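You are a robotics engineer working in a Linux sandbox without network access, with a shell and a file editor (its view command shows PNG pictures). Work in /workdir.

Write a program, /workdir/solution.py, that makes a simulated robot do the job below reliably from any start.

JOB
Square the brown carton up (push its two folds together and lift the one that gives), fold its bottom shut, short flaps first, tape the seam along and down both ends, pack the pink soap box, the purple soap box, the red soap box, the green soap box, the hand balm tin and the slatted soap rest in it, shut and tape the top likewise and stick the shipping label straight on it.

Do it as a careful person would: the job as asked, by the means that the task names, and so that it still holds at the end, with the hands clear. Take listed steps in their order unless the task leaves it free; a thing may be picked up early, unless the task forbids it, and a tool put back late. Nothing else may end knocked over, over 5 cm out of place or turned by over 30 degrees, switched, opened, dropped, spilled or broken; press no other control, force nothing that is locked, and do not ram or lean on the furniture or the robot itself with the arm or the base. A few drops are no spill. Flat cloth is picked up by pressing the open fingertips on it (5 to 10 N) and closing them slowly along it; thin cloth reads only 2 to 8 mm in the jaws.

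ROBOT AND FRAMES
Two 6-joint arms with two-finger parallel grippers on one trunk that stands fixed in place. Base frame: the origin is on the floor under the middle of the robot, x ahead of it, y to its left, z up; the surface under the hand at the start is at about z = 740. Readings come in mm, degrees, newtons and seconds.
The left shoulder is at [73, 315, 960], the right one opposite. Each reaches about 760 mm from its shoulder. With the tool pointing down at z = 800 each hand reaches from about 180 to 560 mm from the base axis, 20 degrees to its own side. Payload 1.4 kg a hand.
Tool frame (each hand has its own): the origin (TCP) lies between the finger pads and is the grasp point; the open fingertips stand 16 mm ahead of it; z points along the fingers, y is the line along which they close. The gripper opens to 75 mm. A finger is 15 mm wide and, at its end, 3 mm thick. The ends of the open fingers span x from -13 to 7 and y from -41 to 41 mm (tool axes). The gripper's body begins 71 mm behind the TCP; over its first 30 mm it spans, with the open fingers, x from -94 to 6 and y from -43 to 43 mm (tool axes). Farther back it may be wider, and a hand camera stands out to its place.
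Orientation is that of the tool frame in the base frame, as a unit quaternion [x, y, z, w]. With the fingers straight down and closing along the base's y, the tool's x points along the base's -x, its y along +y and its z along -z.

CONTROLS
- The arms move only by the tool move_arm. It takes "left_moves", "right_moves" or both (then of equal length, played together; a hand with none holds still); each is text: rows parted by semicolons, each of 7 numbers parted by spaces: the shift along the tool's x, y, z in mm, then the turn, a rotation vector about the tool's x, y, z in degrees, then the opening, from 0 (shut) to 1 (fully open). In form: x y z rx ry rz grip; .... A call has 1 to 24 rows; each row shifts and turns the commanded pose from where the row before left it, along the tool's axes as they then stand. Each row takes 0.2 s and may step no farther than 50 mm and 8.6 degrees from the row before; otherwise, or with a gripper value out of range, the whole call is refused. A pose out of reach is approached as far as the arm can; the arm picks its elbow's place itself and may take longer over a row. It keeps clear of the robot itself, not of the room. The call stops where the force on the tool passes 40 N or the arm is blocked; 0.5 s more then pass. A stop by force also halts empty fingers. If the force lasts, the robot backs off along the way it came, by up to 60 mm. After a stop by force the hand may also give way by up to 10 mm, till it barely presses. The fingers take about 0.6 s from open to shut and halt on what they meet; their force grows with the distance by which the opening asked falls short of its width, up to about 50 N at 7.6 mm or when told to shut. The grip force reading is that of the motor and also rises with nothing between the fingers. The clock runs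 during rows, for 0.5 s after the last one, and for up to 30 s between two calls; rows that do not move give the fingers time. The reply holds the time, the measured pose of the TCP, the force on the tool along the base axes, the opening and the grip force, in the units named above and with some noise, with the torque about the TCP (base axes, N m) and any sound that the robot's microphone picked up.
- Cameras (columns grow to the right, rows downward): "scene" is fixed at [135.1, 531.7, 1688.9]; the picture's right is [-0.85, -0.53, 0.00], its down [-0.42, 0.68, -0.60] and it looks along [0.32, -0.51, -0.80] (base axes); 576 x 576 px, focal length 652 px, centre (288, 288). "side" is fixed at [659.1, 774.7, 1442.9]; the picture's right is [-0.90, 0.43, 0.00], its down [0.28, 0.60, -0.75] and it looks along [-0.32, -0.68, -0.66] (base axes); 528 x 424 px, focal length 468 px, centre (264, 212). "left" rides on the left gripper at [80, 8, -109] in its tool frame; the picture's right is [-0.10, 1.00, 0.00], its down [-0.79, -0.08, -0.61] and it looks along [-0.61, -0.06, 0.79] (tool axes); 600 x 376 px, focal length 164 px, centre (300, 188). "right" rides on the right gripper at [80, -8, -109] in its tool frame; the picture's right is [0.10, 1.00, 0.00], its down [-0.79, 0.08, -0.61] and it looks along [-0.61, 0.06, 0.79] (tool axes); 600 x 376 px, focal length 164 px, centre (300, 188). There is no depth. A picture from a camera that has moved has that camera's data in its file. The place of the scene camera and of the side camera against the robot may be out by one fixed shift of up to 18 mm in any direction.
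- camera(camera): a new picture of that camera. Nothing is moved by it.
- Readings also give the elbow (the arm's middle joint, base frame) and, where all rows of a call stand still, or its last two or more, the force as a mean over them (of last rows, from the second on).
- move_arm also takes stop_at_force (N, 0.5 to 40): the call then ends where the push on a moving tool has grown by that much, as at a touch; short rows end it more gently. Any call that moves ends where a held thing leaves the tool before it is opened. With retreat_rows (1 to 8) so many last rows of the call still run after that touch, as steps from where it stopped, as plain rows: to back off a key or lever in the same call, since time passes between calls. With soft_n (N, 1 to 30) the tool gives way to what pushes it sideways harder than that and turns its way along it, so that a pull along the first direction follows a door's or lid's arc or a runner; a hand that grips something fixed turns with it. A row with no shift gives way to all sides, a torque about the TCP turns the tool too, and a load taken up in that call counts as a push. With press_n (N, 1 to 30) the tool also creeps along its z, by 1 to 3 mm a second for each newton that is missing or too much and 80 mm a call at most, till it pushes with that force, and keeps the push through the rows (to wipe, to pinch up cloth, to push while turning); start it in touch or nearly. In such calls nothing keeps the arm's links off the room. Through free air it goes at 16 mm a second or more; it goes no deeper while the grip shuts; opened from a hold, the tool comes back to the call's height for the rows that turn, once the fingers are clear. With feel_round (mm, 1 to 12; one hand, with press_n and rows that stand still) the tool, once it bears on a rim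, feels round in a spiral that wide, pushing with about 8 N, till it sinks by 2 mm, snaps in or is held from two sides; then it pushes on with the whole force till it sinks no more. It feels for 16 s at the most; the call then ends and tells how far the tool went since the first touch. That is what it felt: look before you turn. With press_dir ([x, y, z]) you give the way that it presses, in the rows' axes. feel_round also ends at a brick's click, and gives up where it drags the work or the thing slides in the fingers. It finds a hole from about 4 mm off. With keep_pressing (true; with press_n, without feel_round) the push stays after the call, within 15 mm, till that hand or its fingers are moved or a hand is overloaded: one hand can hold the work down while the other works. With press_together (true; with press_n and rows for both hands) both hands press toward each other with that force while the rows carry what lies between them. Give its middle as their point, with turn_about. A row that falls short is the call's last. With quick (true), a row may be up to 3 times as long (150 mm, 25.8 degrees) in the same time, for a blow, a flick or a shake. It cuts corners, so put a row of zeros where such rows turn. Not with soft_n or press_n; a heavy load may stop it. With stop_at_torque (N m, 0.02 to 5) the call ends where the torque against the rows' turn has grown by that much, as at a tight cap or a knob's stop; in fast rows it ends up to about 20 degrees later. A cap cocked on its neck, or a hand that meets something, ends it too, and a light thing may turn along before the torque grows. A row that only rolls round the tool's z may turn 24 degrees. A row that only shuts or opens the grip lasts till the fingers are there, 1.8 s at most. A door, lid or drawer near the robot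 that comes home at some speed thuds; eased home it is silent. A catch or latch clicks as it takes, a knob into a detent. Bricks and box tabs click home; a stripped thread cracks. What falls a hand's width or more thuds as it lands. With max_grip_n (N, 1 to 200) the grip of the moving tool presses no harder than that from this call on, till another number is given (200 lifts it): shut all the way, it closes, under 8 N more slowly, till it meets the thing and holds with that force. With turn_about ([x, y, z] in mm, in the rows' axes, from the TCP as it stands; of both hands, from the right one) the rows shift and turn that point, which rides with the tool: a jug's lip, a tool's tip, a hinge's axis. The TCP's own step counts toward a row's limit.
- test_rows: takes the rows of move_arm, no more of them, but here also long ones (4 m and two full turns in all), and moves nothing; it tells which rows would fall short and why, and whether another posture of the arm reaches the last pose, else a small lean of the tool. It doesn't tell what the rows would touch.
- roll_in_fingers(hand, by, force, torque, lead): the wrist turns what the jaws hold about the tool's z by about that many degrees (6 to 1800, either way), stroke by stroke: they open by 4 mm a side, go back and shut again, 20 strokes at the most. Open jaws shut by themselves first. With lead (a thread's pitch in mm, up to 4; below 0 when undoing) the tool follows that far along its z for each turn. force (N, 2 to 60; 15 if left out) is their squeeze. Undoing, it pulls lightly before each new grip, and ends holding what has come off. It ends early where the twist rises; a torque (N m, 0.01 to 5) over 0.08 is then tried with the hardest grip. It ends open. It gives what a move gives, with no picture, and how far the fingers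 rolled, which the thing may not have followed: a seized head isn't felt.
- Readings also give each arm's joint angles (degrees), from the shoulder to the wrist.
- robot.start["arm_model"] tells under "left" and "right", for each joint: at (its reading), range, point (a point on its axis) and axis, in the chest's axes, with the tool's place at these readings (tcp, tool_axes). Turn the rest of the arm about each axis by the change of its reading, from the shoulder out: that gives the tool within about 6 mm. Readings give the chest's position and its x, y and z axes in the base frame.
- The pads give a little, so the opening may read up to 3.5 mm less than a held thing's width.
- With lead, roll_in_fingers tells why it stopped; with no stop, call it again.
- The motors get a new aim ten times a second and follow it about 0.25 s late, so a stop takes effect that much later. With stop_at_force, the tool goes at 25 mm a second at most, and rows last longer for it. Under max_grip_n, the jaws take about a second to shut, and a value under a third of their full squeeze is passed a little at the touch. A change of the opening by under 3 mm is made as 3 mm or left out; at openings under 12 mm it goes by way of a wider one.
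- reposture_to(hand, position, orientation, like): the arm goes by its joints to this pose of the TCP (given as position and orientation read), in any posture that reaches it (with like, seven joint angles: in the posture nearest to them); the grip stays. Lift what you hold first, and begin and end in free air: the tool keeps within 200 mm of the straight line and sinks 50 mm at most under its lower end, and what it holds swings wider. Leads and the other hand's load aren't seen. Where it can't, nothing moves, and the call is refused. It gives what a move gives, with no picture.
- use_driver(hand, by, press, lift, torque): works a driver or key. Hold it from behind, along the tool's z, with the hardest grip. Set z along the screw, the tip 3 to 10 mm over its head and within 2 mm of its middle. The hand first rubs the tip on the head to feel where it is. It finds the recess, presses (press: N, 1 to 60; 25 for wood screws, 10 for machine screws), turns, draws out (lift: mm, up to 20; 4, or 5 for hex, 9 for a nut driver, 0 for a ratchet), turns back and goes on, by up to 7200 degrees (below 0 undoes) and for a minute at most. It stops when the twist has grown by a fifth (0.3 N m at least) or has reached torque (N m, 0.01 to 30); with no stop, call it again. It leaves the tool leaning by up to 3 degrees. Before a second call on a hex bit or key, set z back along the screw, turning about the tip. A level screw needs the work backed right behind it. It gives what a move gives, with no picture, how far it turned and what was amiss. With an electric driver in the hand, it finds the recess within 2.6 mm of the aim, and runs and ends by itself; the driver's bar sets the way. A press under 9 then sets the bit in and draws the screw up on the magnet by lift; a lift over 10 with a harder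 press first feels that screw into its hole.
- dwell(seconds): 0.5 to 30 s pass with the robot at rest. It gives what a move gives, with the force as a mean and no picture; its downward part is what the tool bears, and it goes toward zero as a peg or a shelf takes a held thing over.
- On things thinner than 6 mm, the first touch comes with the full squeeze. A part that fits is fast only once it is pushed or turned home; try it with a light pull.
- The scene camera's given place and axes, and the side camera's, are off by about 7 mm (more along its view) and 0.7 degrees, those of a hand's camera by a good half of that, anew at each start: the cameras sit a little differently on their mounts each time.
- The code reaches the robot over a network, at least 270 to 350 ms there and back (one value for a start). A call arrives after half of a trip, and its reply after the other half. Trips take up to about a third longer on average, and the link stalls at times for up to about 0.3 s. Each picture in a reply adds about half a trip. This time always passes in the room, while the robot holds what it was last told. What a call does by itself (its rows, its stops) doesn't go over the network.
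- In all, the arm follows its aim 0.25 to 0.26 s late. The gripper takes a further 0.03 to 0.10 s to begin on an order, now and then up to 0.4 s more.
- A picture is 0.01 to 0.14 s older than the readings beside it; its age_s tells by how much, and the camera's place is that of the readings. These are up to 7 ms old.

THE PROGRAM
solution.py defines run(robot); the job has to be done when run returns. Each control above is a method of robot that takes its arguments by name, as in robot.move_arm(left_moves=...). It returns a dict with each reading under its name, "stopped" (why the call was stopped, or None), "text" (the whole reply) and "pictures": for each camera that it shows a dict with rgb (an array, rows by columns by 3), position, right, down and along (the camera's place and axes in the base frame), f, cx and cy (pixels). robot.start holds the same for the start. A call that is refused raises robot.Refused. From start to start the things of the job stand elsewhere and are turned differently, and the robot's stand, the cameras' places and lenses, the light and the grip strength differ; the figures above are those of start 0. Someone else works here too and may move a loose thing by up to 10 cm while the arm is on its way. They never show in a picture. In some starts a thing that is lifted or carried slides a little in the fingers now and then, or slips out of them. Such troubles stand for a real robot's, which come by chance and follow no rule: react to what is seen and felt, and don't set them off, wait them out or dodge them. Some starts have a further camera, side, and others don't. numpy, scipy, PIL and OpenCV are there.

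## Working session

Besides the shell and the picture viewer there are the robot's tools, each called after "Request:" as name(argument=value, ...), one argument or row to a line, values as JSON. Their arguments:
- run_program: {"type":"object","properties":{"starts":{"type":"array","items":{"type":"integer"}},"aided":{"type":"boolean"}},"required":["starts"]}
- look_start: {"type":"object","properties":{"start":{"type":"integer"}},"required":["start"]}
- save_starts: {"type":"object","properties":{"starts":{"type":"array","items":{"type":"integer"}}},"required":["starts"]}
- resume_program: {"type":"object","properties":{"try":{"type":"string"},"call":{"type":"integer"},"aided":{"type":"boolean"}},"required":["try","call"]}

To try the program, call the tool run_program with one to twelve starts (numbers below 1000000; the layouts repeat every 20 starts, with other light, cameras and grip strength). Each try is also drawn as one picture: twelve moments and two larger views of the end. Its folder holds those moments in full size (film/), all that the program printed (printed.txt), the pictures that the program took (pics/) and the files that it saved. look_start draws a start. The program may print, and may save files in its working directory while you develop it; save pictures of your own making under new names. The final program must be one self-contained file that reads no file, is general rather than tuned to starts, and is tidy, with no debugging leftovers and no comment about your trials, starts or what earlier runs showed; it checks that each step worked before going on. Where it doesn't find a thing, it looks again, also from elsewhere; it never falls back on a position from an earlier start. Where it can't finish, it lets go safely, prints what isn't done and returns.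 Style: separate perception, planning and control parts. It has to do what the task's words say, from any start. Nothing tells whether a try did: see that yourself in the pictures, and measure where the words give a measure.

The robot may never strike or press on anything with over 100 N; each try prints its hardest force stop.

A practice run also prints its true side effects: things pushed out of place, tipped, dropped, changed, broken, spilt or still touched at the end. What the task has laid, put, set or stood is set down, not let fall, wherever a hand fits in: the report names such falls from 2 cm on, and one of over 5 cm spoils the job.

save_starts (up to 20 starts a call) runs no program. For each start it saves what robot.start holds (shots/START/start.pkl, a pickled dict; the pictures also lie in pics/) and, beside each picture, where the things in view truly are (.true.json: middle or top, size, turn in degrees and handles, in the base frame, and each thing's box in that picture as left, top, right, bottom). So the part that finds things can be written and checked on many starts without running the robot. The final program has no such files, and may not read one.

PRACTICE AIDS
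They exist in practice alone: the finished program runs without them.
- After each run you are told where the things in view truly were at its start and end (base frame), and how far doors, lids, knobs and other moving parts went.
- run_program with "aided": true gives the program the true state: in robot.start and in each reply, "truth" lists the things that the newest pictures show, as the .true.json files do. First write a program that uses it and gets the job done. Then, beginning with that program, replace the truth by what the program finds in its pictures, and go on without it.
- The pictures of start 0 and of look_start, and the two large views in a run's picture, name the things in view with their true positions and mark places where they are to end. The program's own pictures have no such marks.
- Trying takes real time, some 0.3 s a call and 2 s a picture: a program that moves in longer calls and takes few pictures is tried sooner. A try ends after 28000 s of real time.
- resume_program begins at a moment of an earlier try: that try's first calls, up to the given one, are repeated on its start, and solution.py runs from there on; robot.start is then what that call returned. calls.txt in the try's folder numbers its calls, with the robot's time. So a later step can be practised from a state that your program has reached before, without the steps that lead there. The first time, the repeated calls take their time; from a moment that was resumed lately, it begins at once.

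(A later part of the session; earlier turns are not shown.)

```bash
cd /workdir && cat src/d_vision.py src/e_find.py src/f_plan.py
```

```text
# --------------------------------------------------------------------------------------
# Perception: pictures
# --------------------------------------------------------------------------------------
# How stuff looks once the table is made grey: hue and its range, then the limits of saturation and of brightness
LOOKS = {"card": (35, 16, 0.2, 0.72, 0.25, 9), "wood": (32, 16, 0.38, 1.1, 0.1, 0.95),
         "slats": (32, 14, 0.4, 0.9, 0.62, 9), "tape": (34, 12, 0.66, 1.1, 0.3, 9),
         "pink": (345, 22, 0.14, 0.58, 0.5, 9), "red": (0, 18, 0.55, 1.1, 0.25, 9),
         "purple": (268, 30, 0.17, 1.1, 0.2, 9), "green": (130, 40, 0.16, 1.1, 0.2, 9),
         "white": (0, 360, -1, 0.2, 0.95, 9), "dark": (0, 360, -1, 1.1, -1, 0.36),
         "table": (0, 360, -1, 0.12, 0.45, 1.35)}


def likeness(hsv, stuff):
    """From 0 to 1: how much these colours look like the stuff."""
    hue, hue_range, least_sat, most_sat, least_value, most_value = LOOKS[stuff]
    h, s, v = np.moveaxis(hsv, -1, 0)
    room = ((hue_range - np.abs(wrap(h - hue))) / 8, (s - least_sat) / 0.1, (most_sat - s) / 0.1,
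            (v - least_value) / 0.15, (most_value - v) / 0.15)
    return np.clip(functools.reduce(np.minimum, room) + 0.5, 0, 1)


def sample(image, pixels, outside=None):
    grid = pixels.astype(np.float32).reshape(len(pixels), -1, 2)
    border = cv2.BORDER_REPLICATE if outside is None else cv2.BORDER_CONSTANT
    values = cv2.remap(image, grid, None, cv2.INTER_LINEAR, borderMode=border, borderValue=outside or 0)
    return values.reshape(*pixels.shape[:-1], *image.shape[2:])


def camera_pose(picture):
    axes = np.c_[picture["right"], picture["down"], picture["along"]]
    return Pose(picture["position"], Rotation.from_matrix(axes).as_matrix())


class View:
    """A hand camera's picture, with the posture it was taken in and the parts that the robot hides."""

    def __init__(self, picture, arm, opening, other_arm, grey=None):
        self.hand, self.opening, self.other_arm = arm.hand, opening, other_arm
        self.rgb = cv2.GaussianBlur(picture["rgb"], (0, 0), 0.6)
        self.focal, self.centre = picture["f"], vec(picture["cx"], picture["cy"]) - 0.5
        self.joints = joints_for(arm.hand, camera_pose(picture) @ arm.given_mount.inv(), reached=True)
        self.set_arm(arm)
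        self.grey = self._table_colour() if grey is None else grey

    def set_arm(self, arm):
        self.tool = arm.at(self.joints)
        self.camera = self.tool @ arm.mount
        self.hidden = np.zeros(self.rgb.shape[:2], np.uint8)
        parts = [list(itertools.product((-94, 8), (-48, 48), (-62, -125)))]
        for side in (1, -1):
            inner = side * self.opening / 2
            finger = ((7, 4, 17), (-13, 4, 17), (8, 12, -20), (8, 29, -50), (8, 29, -65), (-94, 29, -55))
            parts.append([(x, inner + side * y, z) for x, out, z in finger for y in (0, out)])
        for corners in parts:
            cv2.fillConvexPoly(self.hidden, cv2.convexHull(np.int32(self.project(self.tool.apply(corners)))), 1)
        for *centre, radius in self.other_arm:
            depth = self.depth(vec(*centre))
            if depth > 30:
                size = 1.2 * radius * self.focal * np.linalg.norm(centre - self.camera.p) / depth ** 2
                cv2.circle(self.hidden, tuple(np.int32(self.project(vec(*centre)))), int(min(size, 200)), 1, -1)
        self.hidden = cv2.dilate(self.hidden, np.ones((9, 9), np.uint8))

    def depth(self, points):
        return (points - self.camera.p) @ self.camera.R[:, 2]

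    def project(self, points):
        local = (points - self.camera.p) @ self.camera.R
        return local[..., :2] / np.maximum(local[..., 2:], 1) * self.focal + self.centre

    def rays(self, pixels):
        return np.c_[(pixels - self.centre) / self.focal, np.ones(len(pixels))] @ self.camera.R.T

    def shows(self, pixels):
        return sample(self.hidden, pixels, outside=1) == 0

    def colours(self, pixels=None):
        """Hue, saturation and brightness against the table's, at these pixels or all over."""
        rgb = self.rgb if pixels is None else sample(self.rgb, pixels)
        return cv2.cvtColor((rgb / self.grey).astype(np.float32), cv2.COLOR_RGB2HSV)

    def _table_colour(self):
        """The table is the bluest of what fills much of the view down."""
        spots = np.stack(np.meshgrid(np.arange(300, 560, 4.0), np.arange(-450, 450, 4.0), [TABLE]), -1)[:, :, 0]
        pixels = self.project(spots)
        rgb = sample(self.rgb, pixels)[self.shows(pixels)].astype(float) + 1
        rgb = rgb[rgb.min(axis=1) > 50]
        warmth = rgb[:, :2].sum(axis=1) / rgb[:, 2]
        low, high = np.percentile(warmth, (8, 35))
        return np.median(rgb[(warmth >= low) & (warmth <= high)], axis=0)


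# --------------------------------------------------------------------------------------
# Perception: fitting solids to pictures
# --------------------------------------------------------------------------------------
def rim_points(solid, eye, spacing):
    """Points on a solid's outline as seen from eye, the edges' directions, and ways out of the solid (all local)."""
    half = solid.size / 2
    if solid.drum:
        angles = np.linspace(0, 2 * np.pi, max(8, int(2 * np.pi * half[0] / spacing)), endpoint=False)
        out = np.c_[np.cos(angles), np.sin(angles), 0 * angles]
        near_side = out @ eye > half[0]
        height = np.where(near_side, -1, 1) * np.sign(eye[2]) * half[2]
        return out * half[0] + np.outer(height, Z), np.cross(Z, out), out + np.outer(np.sign(height), Z)
    points, ways, outs = [], [], []
    for a, (j, k) in enumerate(((1, 2), (2, 0), (0, 1))):
        for sj, sk in itertools.product((1, -1), repeat=2):
            if solid.size[a] >= 10 and (eye[j] * sj > half[j]) != (eye[k] * sk > half[k]):
                count = max(2, int(solid.size[a] / spacing))
                out = np.zeros((count, 3))
                out[:, j], out[:, k] = sj, sk
                edge = out * half
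                edge[:, a] = ((np.arange(count) + 0.5) / count - 0.5) * (solid.size[a] - 4)
                points.append(edge)
                ways.append(np.tile(np.eye(3)[a], (count, 1)))
                outs.append(out)
    return [np.vstack(part) if part else np.zeros((0, 3)) for part in (points, ways, outs)]


def outline(view, solids, others, spacing=4.0):
    """Where the view should show the solids' borders against other stuff:
    the points, the outward normals in the picture, and the numbers of their solids."""
    parts = []
    for i, solid in enumerate(solids):
        if solid.stuff:
            eye = solid.pose.inv().apply(view.camera.p)
            points, ways, outs = rim_points(solid, eye, spacing * max(100, np.linalg.norm(eye)) / view.focal)
            R = solid.pose.R.T
            parts.append(np.c_[solid.pose.apply(points), ways @ R, outs @ R, np.full(len(points), i)])
    rows = np.vstack(parts)
    if len(rows):
        rows = rows[(view.depth(rows[:, :3]) > 25) & view.shows(view.project(rows[:, :3]))]
    if not len(rows):
        return np.zeros((0, 3)), np.zeros((0, 2)), np.zeros(0, int)
    points, pixels = rows[:, :3], view.project(rows[:, :3])
    normals = (view.project(points + rows[:, 3:6]) - pixels)[:, ::-1] * (1, -1)
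    normals *= np.sign(((view.project(points + rows[:, 6:9]) - pixels) * normals).sum(axis=1))[:, None]
    normals /= np.linalg.norm(normals, axis=1)[:, None] + 1e-9
    everything, owners = Solids(solids + others), rows[:, 9].astype(int)
    stuffs = np.array([solid.stuff or "" for solid in solids + others] + [""])
    beyond = everything.hits(view.camera.p, view.rays(pixels + 1.5 * normals))
    behind = stuffs[np.where(np.isfinite(beyond.min(axis=0)), beyond.argmin(axis=0), -1)]
    before = everything.hits(view.camera.p, points - view.camera.p)
    before[owners, np.arange(len(owners))] = np.inf
    keep = (before.min(axis=0) > 0.985) & (behind != stuffs[owners])
    return points[keep], normals[keep], owners[keep]


def match_edges(view, pixels, normals, stuffs, reach):
    """How far along each normal the stuff truly ends, and how plainly (0 to 1)."""
    steps = np.arange(-reach - 2, reach + 2.01, 0.5)
    line = pixels[:, None] + steps[None, :, None] * normals[:, None]
    lab = cv2.cvtColor(sample(view.rgb, line).astype(np.float32) / 255, cv2.COLOR_RGB2Lab) * (0.6, 1, 1)
    change = np.linalg.norm(lab[:, 5:-3] - lab[:, 3:-5], axis=2) * view.shows(line[:, 4:-4])
    hsv, like = view.colours(line), np.zeros(line.shape[:2])
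    for stuff in set(stuffs):
        like[stuffs == stuff] = likeness(hsv[stuffs == stuff], stuff)
    inside, outside = np.maximum(like[:, :-8], like[:, 2:-6]), like[:, 8:]
    steps, rows = steps[4:-4], np.arange(len(pixels))
    merit = change * (0.1 + inside) * (1.3 - outside) * np.exp(-0.5 * (steps / reach) ** 2)
    best = np.clip(merit.argmax(axis=1), 1, len(steps) - 2)
    for _ in range(2):
        rise = np.sign(change[rows, best + 1] - change[rows, best - 1]).astype(int)
        best = np.clip(best + rise * (change[rows, best + rise] > change[rows, best]), 1, len(steps) - 2)
    a, b, c = (change[rows, best + i] for i in (-1, 0, 1))
    between = np.clip(0.5 * (a - c) / np.minimum(a - 2 * b + c, -1e-6), -1, 1)
    return steps[best] + 0.5 * between, np.clip(b / 4, 0, 1) * np.clip(0.2 + inside[rows, best], 0, 1)


def twists(poses, moved):
    """The small motions (turn in radians, shift at the origin) that take poses to moved."""
    turn = Rotation.from_matrix([b.R @ a.R.T for a, b in zip(poses, moved)]).as_rotvec()
    shift = np.array([b.p - a.p for a, b in zip(poses, moved)])
    return np.c_[turn, shift - np.cross(turn, [a.p for a in poses])]


class Fit:
    """Adjusts a model's numbers till its outline lies on the views' edges.
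    model(numbers) gives the views' camera poses and the solids; spread says how far each number may be off."""

    EDGE_NOISE = 2.0  # pixels, as neighbouring points err alike
    CAMERA_PLAY = vec(0.002, 0.002, 0.002, 0.6, 0.6, 0.6)  # radians and mm

    def __init__(self, views, model, usual, spread, others, reaches, start=None, play=1.0):
        self.views, self.model, self.others = views, model, others
        usual, spread = np.array(usual, float), np.array(spread, float)
        count = len(usual)
        scale = np.r_[spread, np.tile(self.CAMERA_PLAY * play, len(views))]
        off = np.zeros(len(scale))
        off[:count] = 0 if start is None else (start - usual) / spread
        cameras, solids = model(usual + spread * off[:count])
        poses = cameras + [solid.pose for solid in solids]
        motions = []
        for change in np.diag(spread) * 0.01:
            cameras, solids = model(usual + spread * off[:count] + change)
            motions.append(twists(poses, cameras + [solid.pose for solid in solids]) * 100)
        self.motions = np.stack(motions, axis=2)
        for reach in reaches:
            slopes, misses, plain = self._measure(usual + spread * off[:count], off * scale, reach, scale)
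            step = np.zeros(len(off))
            for softness in (reach / 2, reach / 3, reach / 4, reach / 5):
                weights = plain / (1 + ((misses - slopes @ step) / max(softness, 0.6)) ** 2) / self.EDGE_NOISE ** 2
                normal = slopes.T @ (slopes * weights[:, None]) + np.eye(len(off))
                step = np.linalg.solve(normal, slopes.T @ (weights * misses) - off)
            off += step
        self.numbers = usual + spread * off[:count]
        self.doubt = spread * np.sqrt(np.diag(np.linalg.inv(normal))[:count])
        self.agrees = (np.abs(misses - slopes @ step) < 1.2) & (plain > 0.5)
        self.share = self.agrees.sum() / max(len(self.agrees), 15)

    def _measure(self, numbers, values, reach, scale):
        (cameras, solids), count = self.model(numbers), len(numbers)
        stuffs = np.array([solid.stuff or "" for solid in solids])
        slopes, misses, plain, self.marks = [np.zeros((0, len(values)))], [[]], [[]], []
        for i, (view, camera) in enumerate(zip(self.views, cameras)):
            own = slice(count + 6 * i, count + 6 * i + 6)
            kept, view.camera = view.camera, Pose(camera.p + values[own][3:],
                                                  from_rotvec(np.degrees(values[own][:3])) @ camera.R)
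            points, normals, owners = outline(view, solids, self.others)
            if len(points):
                pixels = view.project(points)
                miss, how = match_edges(view, pixels, normals, stuffs[owners], reach)
                across = np.c_[normals * view.focal, -((pixels - view.centre) * normals).sum(axis=1)]
                pull = across @ view.camera.R.T / view.depth(points)[:, None]
                slope = np.zeros((len(points), len(values)))
                motion = self.motions[len(cameras) + owners] - self.motions[i]
                slope[:, :count] = np.einsum("ni,nik->nk", np.c_[np.cross(points, pull), pull], motion)
                slope[:, own] = -np.c_[np.cross(points - view.camera.p, pull), pull] * scale[own]
                slopes.append(slope)
                misses.append(miss)
                plain.append(how)
                self.marks.append((i, pixels, owners))
            view.camera = kept
        return np.vstack(slopes), np.concatenate(misses), np.concatenate(plain)


def nudged(pose, numbers):
    """The pose shifted by (x, y) and turned about the upright by the third number."""
    return Pose(pose.p + (*numbers[:2], 0), rot(Z, numbers[2]) @ pose.R)


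def search(views, shape, guess, span, turns, step, taken=()):
    """Tries a shape at places round the guess, but not inside the solids of taken. Gives the best pose,
    and by how much its stuff lies more inside its outline than outside (0 to 1)."""
    line = np.arange(-span, span + 0.1, step)
    shifts = np.stack(np.meshgrid(line, line, [0.0]), axis=-1).reshape(-1, 3)
    scores, counts = np.zeros((2, len(turns), len(shifts)))
    stuffs = np.array([solid.stuff or "" for solid in shape(guess)])
    for view in views:
        hsv = view.colours()
        maps = {stuff: np.where(view.hidden, np.nan, cv2.GaussianBlur(likeness(hsv, stuff), (0, 0), 1)).astype(np.float32)
                for stuff in set(stuffs) - {""}}
        mask, view.hidden = view.hidden, np.zeros_like(view.hidden)
        for i, turn in enumerate(turns):
            points, normals, owners = outline(view, shape(nudged(guess, (0, 0, turn))), [], 2.5 * step)
            for stuff, like in maps.items():
                own = stuffs[owners] == stuff
                if own.any():
                    pixels = view.project(points[own] + shifts[:, None])
                    aside = normals[own] * np.maximum(0.8 * step * view.focal / view.depth(points[own]), 1.5)[:, None]
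                    contrast = sample(like, pixels - aside, np.nan) - sample(like, pixels + aside, np.nan)
                    scores[i] += np.nansum(contrast, axis=1)
                    counts[i] += 0.35 * own.sum() + 0.65 * np.isfinite(contrast).sum(axis=1)
        view.hidden = mask
    scores /= np.maximum(counts, 6)
    if taken:
        scores[:, Solids(taken).gaps(np.c_[guess.p + 15 * Z + shifts, np.full(len(shifts), 12)]) < 0] = -1
    i, j = np.unravel_index(scores.argmax(), scores.shape)
    return nudged(guess, (*shifts[j, :2], turns[i])), scores[i, j]


# --------------------------------------------------------------------------------------
# Perception: finding the things and the arms' errors
# --------------------------------------------------------------------------------------
FINE, PULL_IN = (5, 3, 2, 2), (10, 6, 4, 3, 2, 2)  # pixels searched for an edge, round by round
NEARBY, PLAIN = 45, 0.78


def calibrate(arms, views, poses, others, reaches):
    """Fits the arms' errors and the things' places to all views at once, and sets the views right."""
    count = len(Arm.SPREAD)

    def unpack(numbers):
        fitted = {hand: Arm(hand, arms[hand].given_mount, numbers[i * count:(i + 1) * count])
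                  for i, hand in enumerate(HANDS)}
        return fitted, dict(zip(poses, map(nudged, poses.values(), numbers[2 * count:].reshape(-1, 3))))

    def model(numbers):
        fitted, places = unpack(numbers)
        return ([fitted[view.hand].at(view.joints) @ fitted[view.hand].mount for view in views],
                [solid for name, place in places.items() for solid in SHAPES[name](place)])

    spread = np.r_[Arm.SPREAD, Arm.SPREAD, np.tile((40, 40, 8), len(poses))]
    start = np.r_[arms["left"].errors, arms["right"].errors, np.zeros(3 * len(poses))]
    fit = Fit(views, model, 0 * spread, spread, others, reaches, start)
    arms, poses = unpack(fit.numbers)
    for view in views:
        view.set_arm(arms[view.hand])
    return arms, poses, fit


def settle(views, shape, guess, others, reaches=FINE, more=(), more_spread=()):
    """Fits shape(pose, *more numbers) to the views from a near guess. Gives the pose and the fit."""
    cameras = [view.camera for view in views]
    fit = Fit(views, lambda numbers: (cameras, shape(nudged(guess, numbers), *numbers[3:])),
              (0, 0, 0, *more), (25, 25, 12, *more_spread), others, reaches)
    return nudged(guess, fit.numbers), fit


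def nearest_views(views, point, count):
    def cost(view):
        seen = view.depth(point) > 50 and view.shows(view.project(point)[None])[0]
        ray = point - view.camera.p
        return np.linalg.norm(ray) ** 2 / max(-ray[2], 1) + (0 if seen else 1e4)

    return sorted(views, key=cost)[:count]


def find(views, shape, guess, span, turns, others, step=4.0, reaches=FINE, more=((),), more_spread=(), taken=()):
    """Fits shape(pose, *more numbers) at the guess and, unless it plainly lies there, at the best place of a search.
    Gives the pose, the further numbers, and how well the outline agrees (0 to 1)."""
    def fitted(start, numbers):
        pose, fit = settle(views, shape, start, others, reaches, numbers, more_spread)
        return pose, fit.numbers[3:], fit.share

    found = [fitted(guess, more[0])] if span <= NEARBY else []
    if not found or found[0][2] < PLAIN:
        searched = [(*search(views, lambda pose: shape(pose, *numbers), guess, span, list(turns), step, taken), numbers)
                    for numbers in more]
        start, contrast, numbers = max(searched, key=lambda result: result[1])
        pose, numbers, share = fitted(start, numbers)
        found.append((pose, numbers, min(share, 2.5 * contrast)))
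    return max(found, key=lambda result: result[2])


def find_sheets(views, others):
    """The sheets of paper that lean at the back of the bench, as one slab for each strip of the table."""
    xs, slabs = np.arange(480, 800, 4.0), []
    for middle in range(-420, 421, 70):
        spots = np.array([(x, middle + y, TABLE) for x in xs for y in (-24, -8, 8, 24)])
        shades = []
        for view in views:
            pixels = view.project(spots)
            seen = view.shows(pixels) & (view.depth(spots) > 50)
            for near in (0 * X, -25 * X, 25 * Y, -25 * Y):
                seen &= Solids(others).hits(view.camera.p, spots + near - view.camera.p).min(axis=0) > 1
            shades.append(np.ma.array(view.colours(pixels[:, None])[:, 0, 2], mask=~seen).reshape(len(xs), -1))
        shades = np.ma.hstack(shades)
        rises = shades[4:] - shades[:-4]
        rise = np.ma.median(rises, axis=1).filled(0) * (rises.count(axis=1) >= 10)
        if rise.max() > 0.12:
            foot = xs[np.argmax(rise > max(0.12, 0.5 * rise.max())) + 2]
            slabs.append(Solid(Pose((foot, middle, TABLE), rot(Y, SHEET_LEAN)) @ Pose((50, 0, 160)), (100, 180, 320)))
    return slabs


def find_thing(views, room, name, guess, span, turns, step=4.0):
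    """Finds a thing of known shape, puts it into the room, and tells how sure that is (0 to 1)."""
    pose, _, sure = find(nearest_views(views, guess.p, 4), SHAPES[name], guess, span, turns,
                         room.without("table", name), step)
    room.put(name, pose)
    return sure


def find_item(views, room, name, guess, span):
    """One of the goods, on whatever bears it at the place where it is found, and how sure that is."""
    others = room.without("table", name)
    taken = [solid for each in GOODS if each != name for solid in room.solids.get(each, ())]
    turns = [0] if "tin" in name else range(-min(span // 2, 90), min(span // 2, 90) + 1, 6)
    pose, _, sure = find(views, SHAPES[name], guess, span, turns, others, taken=taken)
    floor = room.floor_under(pose.p, name)
    if abs(floor - pose.p[2]) > 4:
        ray = pose.p - views[0].camera.p
        pose, _, sure = find(views, SHAPES[name], pose.shifted(ray * (floor - pose.p[2]) / ray[2]), 24, turns, others)
    return pose, sure


def map_bench(views, arms, room):
    """Finds the arms' errors and the things on the bench. Tells how sure the least sure finding is."""
    others = room.without("table")
    guess = search(views[:1], lying_carton, upright((370, 50, TABLE), 0), 160, range(-20, 21, 4), 8)[0]
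    fitted, poses, _ = calibrate(arms, views[:1], {"carton": guess}, others, (24, 16, 10, 6))
    fitted, poses, fit = calibrate(fitted, views, poses, others, (24, 16, 10, 6, 4, 3, 2))
    arms.update(fitted)
    room.put("carton", poses["carton"])
    sure = [fit.share,
            find_thing(views, room, "feeder", upright((470, -440, TABLE + BOARD + FEEDER_HEIGHT), 0), 200, range(-24, 25, 6), 6)]
    beside = upright((*room.poses["feeder"].p[:2], TABLE), room.poses["feeder"].yaw)
    sure += [find_thing(views, room, "gun", beside @ Pose((-120, 130, BOARD + GUN_HALF)), 130, range(-18, 19, 3)),
             find_thing(views, room, "tool board", beside @ Pose((-35, 62, 0)), 60, range(-6, 7, 3)),
             find_thing(views, room, "goods board", upright((420, 350, TABLE), 0), 190, range(-90, 90, 3), 6)]
    room.solids["goods"] = resting((315, 155, SOAP[2]), None)(room.poses["goods board"].shifted(Z * BOARD))
    room.solids["sheets"] = find_sheets(views, room.without("table"))
    room.solids["wall"] = wall_solids(room.poses["tool board"])
    return sure


def find_held_gun(view, gun, grip, carton):
    """Where the gun that hangs from the fingers at grip truly is against the carton, and how sure that is."""
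    def slid(numbers):
        return gun @ Pose(numbers[:3]).turned(from_rotvec(numbers[3:]), grip)

    fits = [Fit([view], lambda numbers: ([view.camera], hanging_gun_solids(slid(numbers)) + carton.solids()), np.zeros(6),
                (8, 3, 5, 1, 6, 1), [], PULL_IN, vec(0, 0, 0, 0, sag, 0), play=4) for sag in (0, -8, 8, 16)]
    on_gun = [fit.agrees[fit.marks[0][2] < 4].sum() / max(15, (fit.marks[0][2] < 4).sum()) if fit.marks else 0 for fit in fits]
    return slid(fits[np.argmax(on_gun)].numbers), max(on_gun)


def tape_contrast(views, carton):
    """For spots along the seam: by how much more its colour is saturated there than on the flaps beside it."""
    spots = carton.place.apply([[(x, y, carton.top) for x in (-9, 9, -52, 52)] for y in range(-96, 97, 16)])
    contrasts = []
    for view in views:
        pixels = view.project(spots)
        saturation = np.where(view.shows(pixels), view.colours(pixels)[..., 1], np.nan)
        contrasts.append(saturation[:, :2].mean(axis=1) - saturation[:, 2:].mean(axis=1))
    return np.nan_to_num(np.fmax.reduce(contrasts), nan=1.0)


def find_lying(views, guess, shears, span, others):
    """The carton on a long wall, opened to about one of these angles: its place, its angle, and how sure that is."""
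    place, (shear,), sure = find(views, lying_carton, guess, span, range(-span // 5, span // 5 + 1, 4), others, 5,
                                 PULL_IN, [(shear,) for shear in shears], (8,))
    return place, shear, sure


def find_standing(views, expected, span, others):
    """The standing carton with its upper flaps and its walls as they are, and how sure that is."""
    place, (shear, *flaps), sure = find(views, lambda place, shear, *flaps: expected.at(place, flaps, shear).solids(),
                                        expected.place, span, range(-span // 3, span // 3 + 1, 5), others, 5, PULL_IN,
                                        [(expected.shear, *expected.flaps)], (3, 10, 10, 10, 10))
    return expected.at(place, flaps, shear), sure


# --------------------------------------------------------------------------------------
# Planning: ways through the room
# --------------------------------------------------------------------------------------
def route(arm, start, goal, opening, obstacles, other_arm, held=(), room_wanted=22.0):
    """Poses from start to goal that keep the arm and what it holds (balls in the tool frame) clear,
    and by how many mm the best way found falls short of that."""

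    def gap(q):
        pose = arm.at(q)
        if arm.margin(pose) < -1:
            return -99.0
        balls = np.vstack([arm_balls(arm.hand, pose, opening), placed(pose, held)])
        return min(obstacles.gap(balls), ball_gap(balls, other_arm) - 15)

    q0, q1 = arm.joints(start), arm.joints(goal)
    if q0 is None or q1 is None:
        return [goal], 0.0
    gap0, gap1 = gap(q0), gap(q1)
    chance = np.random.default_rng(0)
    best, least = None, np.inf
    for trial in range(400):
        spread = vec(12, 14, 14, 14, 8, 8) * min(1.8, 0.4 + trial / 40)
        parts = np.sort(chance.uniform(0, 1, 0 if trial == 0 else 1 if trial < 80 else 2))
        vias = [np.clip(q0 + (q1 - q0) * t + chance.normal(size=6) * spread, JOINT_LOW + 5, JOINT_HIGH - 5)
                for t in parts]
        knots = [q0, *vias, q1]
        way = np.vstack([np.linspace(a, b, int(np.abs((b - a) * (1.5, 1.5, 1, 1, 1, 0.7)).max() / 6) + 2)[1:]
                         for a, b in zip(knots, knots[1:])])
        short = 0.0
        for i in chance.permutation(len(way)):
            wanted = min(room_wanted, gap0 - 1 + 4 * (i + 1), gap1 - 1 + 4 * (len(way) - 1 - i))
            short = max(short, wanted - gap(way[i]))
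            if short >= least:
                break
        if short < least:
            best, least = way, short
        if least == 0:
            break
    return [arm.at(q) for q in best[:-1]] + [goal], least


def parked(hand):
    return tip_pose(vec(290, 350 * SIDE[hand], 1010), rot(Y, -12) @ DOWN)


def survey_poses(hand):
    """Views of the table from postures unlike enough to show all of an arm's errors."""
    postures = ((-24, -8, 100, 68, 0, -24), (-9, -9, 133, 22, 21, 42), (-3, 42, 75, 75, -43, 2),
                (-1, 7, 123, 79, -39, -81), (-57, -27, 160, -10, 6, -64), (-53, 22, 97, 68, 40, -37),
                (-61, 14, 110, 65, 25, 105))
    mirror = vec(SIDE[hand], 1, 1, 1, SIDE[hand], SIDE[hand])
    return [arm_chain(hand, mirror * posture)[0] for posture in postures]
```

```bash
cd /workdir && cat src/g_poses.py
```

```text
# --------------------------------------------------------------------------------------
# Planning: how the hands take and push things
# --------------------------------------------------------------------------------------
FINGER_GIVE = 0.25  # mm for each newton by which a fingertip bends away unread
SQUEEZE = 28.0
PUSH_TIP = vec(-3, 0, FINGERTIP)


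class FoldPush:
    """A fingertip at each fold of the lying carton: the shut left fingers, and the open right hand's outer finger."""

    OPENING = {"left": 0.0, "right": 50.0}
    TIP = {"left": vec(0, 0, FINGERTIP), "right": vec(7, -25, FINGERTIP)}

    def __init__(self, flat, along, tilt):
        self.place, self.tilt = flat @ Pose(along * X), tilt

    def left(self, y, z, force=0.0, lean=None):
        return self._pose("left", y - FINGER_GIVE * force, z, rot(X, -(lean or 20 + force / 3)), (0, -force, 0))

    def right(self, y, z, force=0.0, down=0.0):
        R = rot(X, 18) @ rot(Y, -np.interp(z, (60, 140), (self.tilt, 10)))
        return self._pose("right", y + FINGER_GIVE * force, z, R, (0, force, -down))

    def tip(self, hand, pose):
        return self.place.inv().apply(pose.apply(self.TIP[hand]))

    def shear(self, left, right):
        """How far the carton is open between the hands in these poses."""
        span = self.tip("left", left)[1] - self.tip("right", right)[1]
        return math.degrees(math.acos(np.clip((span - 2 * FOLD_LEFT) / 160, -1, 1)))

    def _pose(self, hand, y, z, R, push):
        point = self.place(0, y, z)
        return under_load(hand, tip_pose(point, self.place.R @ R @ DOWN, self.TIP[hand]), (self.place.R @ push, point))


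def right_fold(shear, below):
    """(y, z) of a point just below the fold that swings up as the carton opens."""
    return -2 - FOLD_LEFT - 160 * cos(shear), 160 * sin(shear) - below


def on_flat(flat, hand, z, push=(0, 0, 0)):
    """The shut fingers standing on the flat carton, toward this hand's fold."""
    point = flat(0, -80 + 125 * SIDE[hand], z)
    return under_load(hand, tip_pose(point, flat.R @ rot(Z, -20 * SIDE[hand]) @ DOWN, PUSH_TIP), (vec(*push), point))


def behind_flap(tube, gap, above=0.0):
    """The shut left fingers hanging behind the edge of the lying tube's upper flap."""
    return tip_pose(tube(-ON_FLAPS - 5 - gap, 0, 2 * HALF_WIDTH - 10 + above), tube.R @ rot(X, -12) @ rot(Z, -90) @ DOWN)


def tumble_poses(hand, tube, goal, pitch, skew, along):
    """A pinch on the lying tube's upper near flap that stands it up at goal: the tool's poses, step by step."""
    lying = Pose(Z * (HALF_WIDTH + CARD / 2))
    R = rot(Z, -SIDE[hand] * skew) @ rot(X, 90 * SIDE[hand]) @ TOOL_AT_ZERO
    hold = tip_pose(vec(-LONG_HINGE - 40, along, HALF_WIDTH), R)
    poses = [(tube @ lying @ hold).turned(tube.R @ rot(Y, pitch) @ tube.R.T, (tube @ lying)(-LONG_HINGE - 50, 0, HALF_WIDTH))]
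    for tilt, lift in ((pitch + 4, 4), (30, 14), (45, 21), (60, 26), (75, 28), (92, 28), (92, 0)):
        height = ON_FLAPS * sin(tilt) + (HALF_WIDTH + CARD / 2) * abs(cos(min(tilt, 90))) + lift
        poses.append(tube.toward(goal, min(1, (tilt - pitch) / (90 - pitch))) @ Pose(height * Z, rot(Y, tilt)) @ hold)
    return poses


def pinching(carton, which, angle, along, tilt, depth=35.0):
    """A pinch on a flap from its edge, this far along it, with the hand leaning toward that end."""
    flap = carton.flap(which, angle)
    return flap @ tip_pose(vec(0, along, FLAP - depth), rot(Z, -math.copysign(90, tilt)) @ rot(Y, -abs(tilt)) @ DOWN)


# The edge of a finger that can bear on a flap: the tip's two corners, then the hollow back up to the hand.
FINGER_EDGE = np.array([(7, 0, 16)] + [(np.interp(z, (-55, -52, -46, -36, -25, -12, 2, 16),
                                                  (-94, -76, -58, -41, -29, -21, -16, -13)), 0, z)
                                       for z in np.linspace(16, -55, 40)])
OVERBEND = 160.0  # a short flap bent this far springs back to about level
SHORT_OF, LONG_OF = {"left": LEFT, "right": RIGHT}, {"left": FAR, "right": NEAR}


def against(flap, R, radius, gap):
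    """The tool pose, turned as R, whose fingers bear on the flap's outer face with their tips this far from the crease."""
    edge = (FINGER_EDGE - PUSH_TIP) @ R.T @ flap.R
    nearest = edge[edge[:, 2] + radius <= FLAP + 1, 0].min()
    return tip_pose(flap(gap - nearest, 0, radius), R, PUSH_TIP)


def on_short_flap(carton, hand, angle, gap=0.0):
    """Over the full carton the left hand comes with the back of its fingers down, to go on to hold both flaps."""
    if carton.on_flaps:
        R = rot(X, -SIDE[hand] * np.interp(angle, (25, 80, 100, 160), (18, 38, 38, 15))) @ rot(Z, -SIDE[hand] * 90)
    elif hand == "left":
        R = rot(Y, -np.interp(angle, (30, 90), (25, 15))) @ rot(Z, 90) @ rot(Y, np.interp(angle, (20, 70), (30, 41)))
    else:
        R = rot(Z, 90) @ rot(Y, -np.interp(angle, (25, 90), (20, 50)))
    return against(carton.flap(SHORT_OF[hand], angle), carton.place.R @ R @ DOWN, np.interp(angle, (90, 130), (66, 58)), gap)


def on_long_flap(carton, hand, angle, gap=0.0):
    ahead = np.interp(angle, (20, 80), (20, 10)) if hand == "left" else 0
    lean = np.interp(angle, (30, 65), (29, 45))
    R = rot(Z, -90) @ rot(Y, -ahead) @ rot(X, -SIDE[hand] * lean) @ rot(Z, -SIDE[hand] * 90)
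    return against(carton.flap(LONG_OF[hand], angle), carton.place.R @ R @ DOWN, np.interp(angle, (50, 85), (64, 57)), gap)


def across_short_flaps(carton, y, height, lean, pushes=(0, 0), x=-17.0):
    """The left fingers' backs as a bar: the tips at y on one short flap, the roots on the other."""
    R = carton.place.R @ rot(Y, -12) @ rot(Z, 90) @ rot(Y, lean) @ DOWN
    tip, root = (carton.place(x, y + back, carton.short_hinge + height) for back in (0, 106))
    return under_load("left", tip_pose(tip, R, (-13, 0, FINGERTIP)), (-pushes[0] * Z, tip), (-pushes[1] * Z, root))


def far_flap_pinch(carton, angle):
    return pinching(carton, FAR, angle, -85, -52, 38)


def near_flap_pinch(carton, angle):
    return pinching(carton, NEAR, angle, -35, -30, 38)


def astride_seam(carton, height, push=0.0):
    """The left fingertips on both long flaps, toward the end where the tape arrives last."""
    point = carton.place(0, 55, carton.top + height)
    R = carton.place.R @ rot(X, -30) @ rot(Z, -90) @ DOWN
    return under_load("left", tip_pose(point, R, (7, 0, FINGERTIP)), (-push * Z, point))


def beside_seam(carton, height, push=0.0):
    """The left fingertips on one long flap, out of the gun's way."""
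    point = carton.place(60, 30, carton.top + height)
    R = carton.place.R @ rot(Y, 35) @ rot(X, -10) @ rot(Z, -90) @ DOWN
    return under_load("left", tip_pose(point, R, (7, 0, FINGERTIP)), (-push * Z, point))


# The right hand's two holds on the gun's handle: the one that reaches it where it is kept, and the one for taping.
CARRY_HOLD = Pose((20, 0, -4), DOWN)
TAPING_HOLD = Pose((45, 0, -4), rot(Y, -15) @ np.diag([1.0, -1, -1]))
GUN_BALLS = np.array([(-45, 0, 0, 18), (-15, 0, 0, 18), (232, -31, 0, 30), (205, -15, 0, 34), (130, 25, 0, 36)]
                     + [(*(ROLL[:2] + 34 * vec(cos(a), sin(a))), z, 20) for a in range(0, 360, 45) for z in (-9, 9)], float)


def with_gun(gun, hold, push=(0, 0, 0)):
    """What the right hand aims at to hold the gun in this pose, with the roller pushing."""
    return under_load("right", gun @ hold, (GUN_WEIGHT * Z, gun.apply(GUN_MASS_CENTRE)), (vec(*push), gun.apply(ROLLER)))


def gun_on(carton, y, height, tilt, x=0.0):
    """The gun head down, its roller across the seam at y and this high over the top, its handle tilted forward."""
    R = carton.place.R @ rot(X, -tilt) @ np.c_[-Z, -Y, -X]
    return Pose(carton.place(x, y, carton.top + height) - R @ ROLLER, R)


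def clamping(hand, place, height, turn, gap=0.0, force=0.0):
    """A hand on its long wall of the carton, this high over place. The open right fingers turn the carton
    by turn about the shut left ones."""
    if hand == "right":
        R, tip = rot(X, turn - 50) @ rot(Y, 38) @ TOOL_AT_ZERO, (7, 0, FINGERTIP)
    else:
        R, tip = rot(Z, 180) @ rot(X, 35) @ rot(Y, 45) @ TOOL_AT_ZERO @ rot(Z, -70), (7, 3, FINGERTIP)
    point = place(SIDE[hand] * (HALF_WIDTH + CARD / 2 + gap), 0, height)
    return under_load(hand, tip_pose(point, place.R @ R, tip), (-SIDE[hand] * force * place.R[:, 0], point))


def quarter_turn(hand, start, goal, heights, force):
    """A hand's poses as the clamped carton is lifted, rolled a quarter turn and set down at goal."""
    poses = [clamping(hand, start, heights[0] + lift, 0, force=force) for lift in (0, 25)]
    for part in np.linspace(0, 1, 9)[1:]:
        height = heights[0] * cos(90 * part) + heights[1] * sin(90 * part) + np.interp(part, (0, 0.2, 0.8, 1), (25, 38, 38, 22))
        poses.append(clamping(hand, start.toward(goal, part), height, 90 * part, force=force))
    return poses + [clamping(hand, goal, heights[1] + 1, 90, force=force)]


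def beside_wall(carton, hand, gap, height):
    """The shut fingers at this hand's long wall, where a push turns the carton to the left."""
    point = carton.place(SIDE[hand] * (HALF_WIDTH + 12 + gap), 30 + 50 * SIDE[hand], height)
    return tip_pose(point, rot(Z, heading(point - arm_base(hand))) @ rot(Y, -18) @ DOWN, PUSH_TIP)


PACKING_LEAN, STACK_AT, STACK_GRIP, ITEM_OPENING = 29.0, 47.0, 8.0, 72.0


def holding(name, turn, lean=PACKING_LEAN):
    """The left hand's hold on one of the goods, in that thing's frame."""
    tips = vec(STACK_GRIP * ("tin" not in name) * lean / PACKING_LEAN, 0, 3.5 + GOODS[name][2] / 5)
    return upright((0, 0, 0), turn) @ tip_pose(tips, rot(Y, -lean) @ DOWN)


def in_carton(carton, name, end, floor, above=0.0):
    """The left hand bringing a thing down onto the stack at this end, leaning away from the robot as it rises."""
    hold = upright((-3, end * (STACK_AT + STACK_GRIP * ("tin" in name)), floor + above), 90 * end) @ holding(name, 0)
    lean = np.interp(floor + above, (0, 40, 70, 195), (7, 3, 3, 20))
    return carton.place @ hold.turned(rot(Y, -lean), hold(0, 0, FINGERTIP))


def goods_balls(name):
    length, width, height = GOODS[name]
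    return np.array([(x * (length - height) / 2, y * (width - height) / 2, height / 2, 0.6 * height)
                     for x in (-1, 0, 1) for y in (-1, 1)])


def label_pinch(label, tilt, skew, depth=11.0):
    """The right fingers over and under the label's free end."""
    R = rot(Y, tilt) @ rot(Z, skew) @ rot(X, 90) @ TOOL_AT_ZERO
    return label @ tip_pose(vec(depth - LABEL_SIZE[0] / 2, 0, 0), R, PUSH_TIP)


def label_spot(carton, side):
    """The label's place on top of the carton: along the seam, its free end toward the right hand."""
    return carton.place @ upright((30 * side, 0, carton.top), -90)


def on_label(spot, x, y, height, push=0.0):
    point = spot(x, y, height)
    R = rot(Z, -60) @ rot(Y, -25) @ DOWN
    return under_load("left", tip_pose(point, R, (7, 0, FINGERTIP)), (-push * Z, point))


# --------------------------------------------------------------------------------------
# Planning: where on the bench to do each step
# --------------------------------------------------------------------------------------
class Planner:
    """Picks places and holds that leave the joints and the other things the most room.
    A move is (hand, pose, opening) and maybe the balls of what the hand holds."""

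    def __init__(self, arms, room):
        self.arms, self.room = arms, room

    def ease(self, moves, obstacles, floor=-np.inf, sweep=()):
        """1 where there is ample room for all moves and for the balls of sweep, below 0 where there is none."""
        worst = min(1.0, obstacles.gap(sweep) / 15) if len(sweep) else 1.0
        for hand, pose, opening, *held in moves:
            if worst <= floor:
                break
            worst = min(worst, self.arms[hand].margin(pose) / 12)
            if worst > floor:
                worst = min(worst, obstacles.gap(np.vstack([arm_balls(hand, pose, opening), placed(pose, held)])) / 20)
        return worst

    def best(self, options, moves, but=("carton",), cost=lambda option: 0.0, sweep=lambda option: ()):
        """The option whose ease is greatest once its cost is taken off, and that ease."""
        obstacles = self.room.obstacles("table", *but)
        chosen, merit = None, -np.inf
        for option in sorted(options, key=cost):
            if 1 - cost(option) <= merit:
                break
            rating = self.ease(moves(option), obstacles, merit + cost(option), sweep(option)) - cost(option)
            if rating > merit:
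                chosen, merit = option, rating
        return chosen, merit + cost(chosen)

    def place(self, usual, span, turns, moves, sweep, step=15.0):
        """The easiest place near the usual one."""
        line = np.arange(-span, span + 0.1, step)
        options = [upright(usual.p + (x, y, 0), usual.yaw + turn) for x in line for y in line for turn in turns]
        return self.best(options, moves, sweep=sweep, cost=lambda place: apart(place, usual) / 400)[0]

    def look_pose(self, hand, target, distance, elevation, other_arm, bearing=45.0, roll=0.0):
        """A pose from which the hand's camera sees the target past the fingers, about as asked if it can."""
        def pose(option):
            aside, rise, rolled, farther = option
            facing = rot(Z, -SIDE[hand] * (bearing + aside)) @ rot(Y, min(elevation + rise, 90) - 90)
            R = facing @ rot(Z, roll + rolled) @ rot(Y, 10) @ DOWN
            return Pose(target + facing @ Z * (distance + farther) - R @ self.arms[hand].mount.p, R)

        options = [option for option in itertools.product(range(-75, 76, 15), (-20, -10, 0, 10), (-30, 0, 30), (-40, 0, 60))
                   if ball_gap(placed(pose(option), (0, 0, -70, 110)), other_arm) > 20]
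        option, _ = self.best(options, lambda o: [(hand, pose(o), 0)], but=(),
                              cost=lambda o: abs(o[0]) / 200 + abs(o[1]) / 80 + abs(o[2]) / 300 + abs(o[3]) / 400)
        return pose(option)

    def fold_push(self, flat):
        option, ease = self.best(itertools.product(range(-36, 37, 12), (0, 10, 20, 28)),
                                 lambda o: fold_moves(FoldPush(flat, *o)),
                                 cost=lambda o: abs(o[0]) / 200 + abs(o[1] - 15) / 150)
        return FoldPush(flat, *option), ease

    def opening_place(self, flat):
        """Where the flat carton is best opened: where it lies, if there is room at its folds and toward the robot."""
        def sweep(place):
            return placed(place, [(x, y, 5, 0) for x in (-ON_FLAPS, 0, ON_FLAPS) for y in (FOLD_LEFT, -80, FOLD_RIGHT)])

        if flat.p[0] > 352 and abs(flat.yaw) < 20 and self.fold_push(flat)[1] > 0.1:
            return flat
        options = [upright((x, y, TABLE), yaw) for x in (368, 385, 400) for y in range(-60, 181, 10) for yaw in range(-9, 7, 3)]
        return self.best(options, lambda place: fold_moves(FoldPush(place, 0, 10)), sweep=sweep,
                         cost=lambda place: apart(place, flat) / 500)[0]

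    def tumble(self, tube, goal):
        """The hand and its poses for standing the tube up, and their ease."""
        def poses(option):
            way = tumble_poses(option[0], tube, goal, *option[1:])
            return [way[0] @ Pose(-55 * Z), *way, way[-1] @ Pose(-80 * Z)]

        options = itertools.product(HANDS, (6, 12, 18, 24), (20, 30, 40), (-20, 0, 20))
        option, ease = self.best(options, lambda o: ((o[0], pose, 40) for pose in poses(o)),
                                 cost=lambda o: o[1] / 60 + abs(o[3]) / 200)
        return option[0], poses(option), ease

    def taping_place(self, carton):
        return self.place(upright((415, -25, TABLE), 65), 75, range(-15, 16, 5),
                          lambda place: taping_moves(carton.at(place)), footprint)

    def folding_place(self, carton):
        return self.place(upright((375, 0, TABLE), -12 if carton.on_flaps else -24), 75, range(-18, 25, 6),
                          lambda place: folding_moves(carton.at(place)), footprint)

    def regrasp_place(self):
        """Where on its board the gun can be laid for the hand to change its hold, out of the carton's way."""
        board = self.room.poses["tool board"]
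        options = [upright(board(x, y, BOARD + GUN_HALF), yaw) @ Pose(-ROLL)
                   for x in range(-120, 121, 15) for y in range(-84, 85, 14) for yaw in range(-125, -54, 10)]

        def moves(gun):
            return (("right", (gun @ hold).shifted(up * Z), 65) for up in (0, 110) for hold in (TAPING_HOLD, CARRY_HOLD))

        return self.best(options, moves, but=("gun", "tool board"),
                         sweep=lambda gun: np.vstack([placed(gun.shifted(up * Z), GUN_BALLS) for up in (0, 40)]),
                         cost=lambda gun: max(0, gun(-57, 0, 0)[1] + 260) / 200 + abs(gun.yaw + 90) / 200)

    def turning_place(self, start, heights):
        """Where the clamped carton is set down after a quarter turn."""
        def moves(place):
            for turn, height in ((0, heights[0]), (45, 200), (90, heights[1])):
                for hand in HANDS:
                    yield hand, clamping(hand, place, height, turn), 65 * (hand == "right")
                    yield hand, clamping(hand, place, height + 60, turn, 50), 65 * (hand == "right")

        return self.place(upright((400, 0, TABLE), 75), 75, range(-15, 16, 5), moves, footprint)

    def pick(self, name, leans=(PACKING_LEAN,)):
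        """The left hand's hold on one of the goods where it lies, and its ease."""
        place = self.room.poses[name]
        turns = range(0, 360, 15) if "tin" in name else (0, 180)
        return self.best([holding(name, turn, lean) for turn in turns for lean in leans],
                         lambda hold: over_item(place @ hold), but=(name, "goods board"),
                         cost=lambda hold: abs(wrap((place @ hold).yaw - 170)) / 1000)

    def relay_place(self, name, hold):
        """A free place on the table for a thing in this hold, from where it can be taken as packing needs."""
        turn = 180 * (abs(wrap(hold.yaw - 180)) > 90) if "tin" not in name else hold.yaw - 180
        options = [upright((x, y, TABLE), yaw - turn) for x in range(300, 541, 30) for y in range(150, 601, 30)
                   for yaw in range(-60, 61, 20)]
        return self.best(options, lambda place: (*over_item(place @ hold), *over_item(place @ holding(name, turn))),
                         but=(name,), sweep=lambda place: placed(place, goods_balls(name)),
                         cost=lambda place: np.linalg.norm(place.p - self.room.poses[name].p) / 1000)[0]

    def labelling(self, carton):
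        """How the carton is to be turned, on which side of the seam the label goes, and the pinch's tilt and skew."""
        def moves(option):
            yaw, side, tilt, skew = option
            turned = carton.at(upright(carton.place.p, yaw))
            spot = label_spot(turned, side)
            for label, depth in ((self.room.poses["feeder"], 11), (self.room.poses["feeder"], -25), (spot, 11),
                                 (spot.shifted(50 * Z), -70)):
                yield "right", label_pinch(label, tilt, skew, depth), 20
            yield "left", on_label(spot, 35, 0, 0), 0
            for hand in HANDS:
                yield hand, beside_wall(turned, hand, 10, turned.top - 25), 0

        options = itertools.product(range(120, 161, 5), (-1, 1), (25, 30, 35), (0, 8, 16))
        return self.best(options, moves, but=("carton", "feeder"),
                         cost=lambda o: abs(o[0] - carton.place.yaw) / 300 + (o[2] - 25) / 100 + o[3] / 100)


def sidestep(flat):
    """How far the carton is pushed to the right as it opens, to bring it to the middle of the bench."""
    return float(np.clip(flat.p[1], 50, 130))


def footprint(place, radius=143.0):
    """Balls round all that the standing carton may sweep as it turns."""
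    return np.array([(*(place.p + (radius * cos(a), radius * sin(a), 3)), 0) for a in range(0, 360, 20)])


def over_item(grasp):
    return [("left", grasp.shifted(up * Z), ITEM_OPENING) for up in (0, 60)]


def fold_moves(push):
    yield "right", push.right(FOLD_RIGHT - 9, 0), 50
    yield "right", push.right(FOLD_RIGHT, 5, SQUEEZE), 50
    yield "left", push.left(FOLD_LEFT + 9, 0, lean=8), 0
    yield "left", push.left(FOLD_LEFT - 12, 0), 0
    yield "right", push.right(*right_fold(92, 10)).shifted(-sidestep(push.place) * Y), 50


def folding_moves(carton):
    yield "right", far_flap_pinch(carton, 60), 0
    for hand in HANDS:
        for angle, gap in ((0, 40), (45, -10), (92, -5), (OVERBEND if carton.on_flaps else 92, -5)):
            yield hand, on_short_flap(carton, hand, angle, gap), 20
    yield "right", far_flap_pinch(carton, 0) @ Pose(-50 * Z), 45
    yield "right", far_flap_pinch(carton, 0), 45
    yield "left", near_flap_pinch(carton, 0) @ Pose(-50 * Z), 45
    yield "left", near_flap_pinch(carton, 0), 45
    if not carton.on_flaps:
        yield "left", across_short_flaps(carton, -50, 0, 38, (4, 4)), 0
        for end, above in itertools.product((1, -1), (0, 70, 205)):
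            yield "left", in_carton(carton, "pink soap box", end, 7, above), 66


def taping_moves(carton):
    held = placed(TAPING_HOLD.inv(), GUN_BALLS)
    for y, height, tilt in ((-150, -42, 0), (-160, 50, 0), (122, -20, 49), (122, -46, 50), (130, 10, 43), (150, -45, 25)):
        yield "right", with_gun(gun_on(carton, y, height, tilt), TAPING_HOLD), HANDLE_WIDTH, *held
    for angle in (0, 35):
        yield "left", near_flap_pinch(carton, angle), 0
    for hand in HANDS:
        for angle, gap in ((15, 40), (55, -10), (94, -5)):
            yield hand, on_long_flap(carton, hand, angle, gap), 50
    yield "left", astride_seam(carton, 60), 68
    yield "left", astride_seam(carton, 0, 24), 35
    yield "left", beside_seam(carton, 0, 22), 0
```

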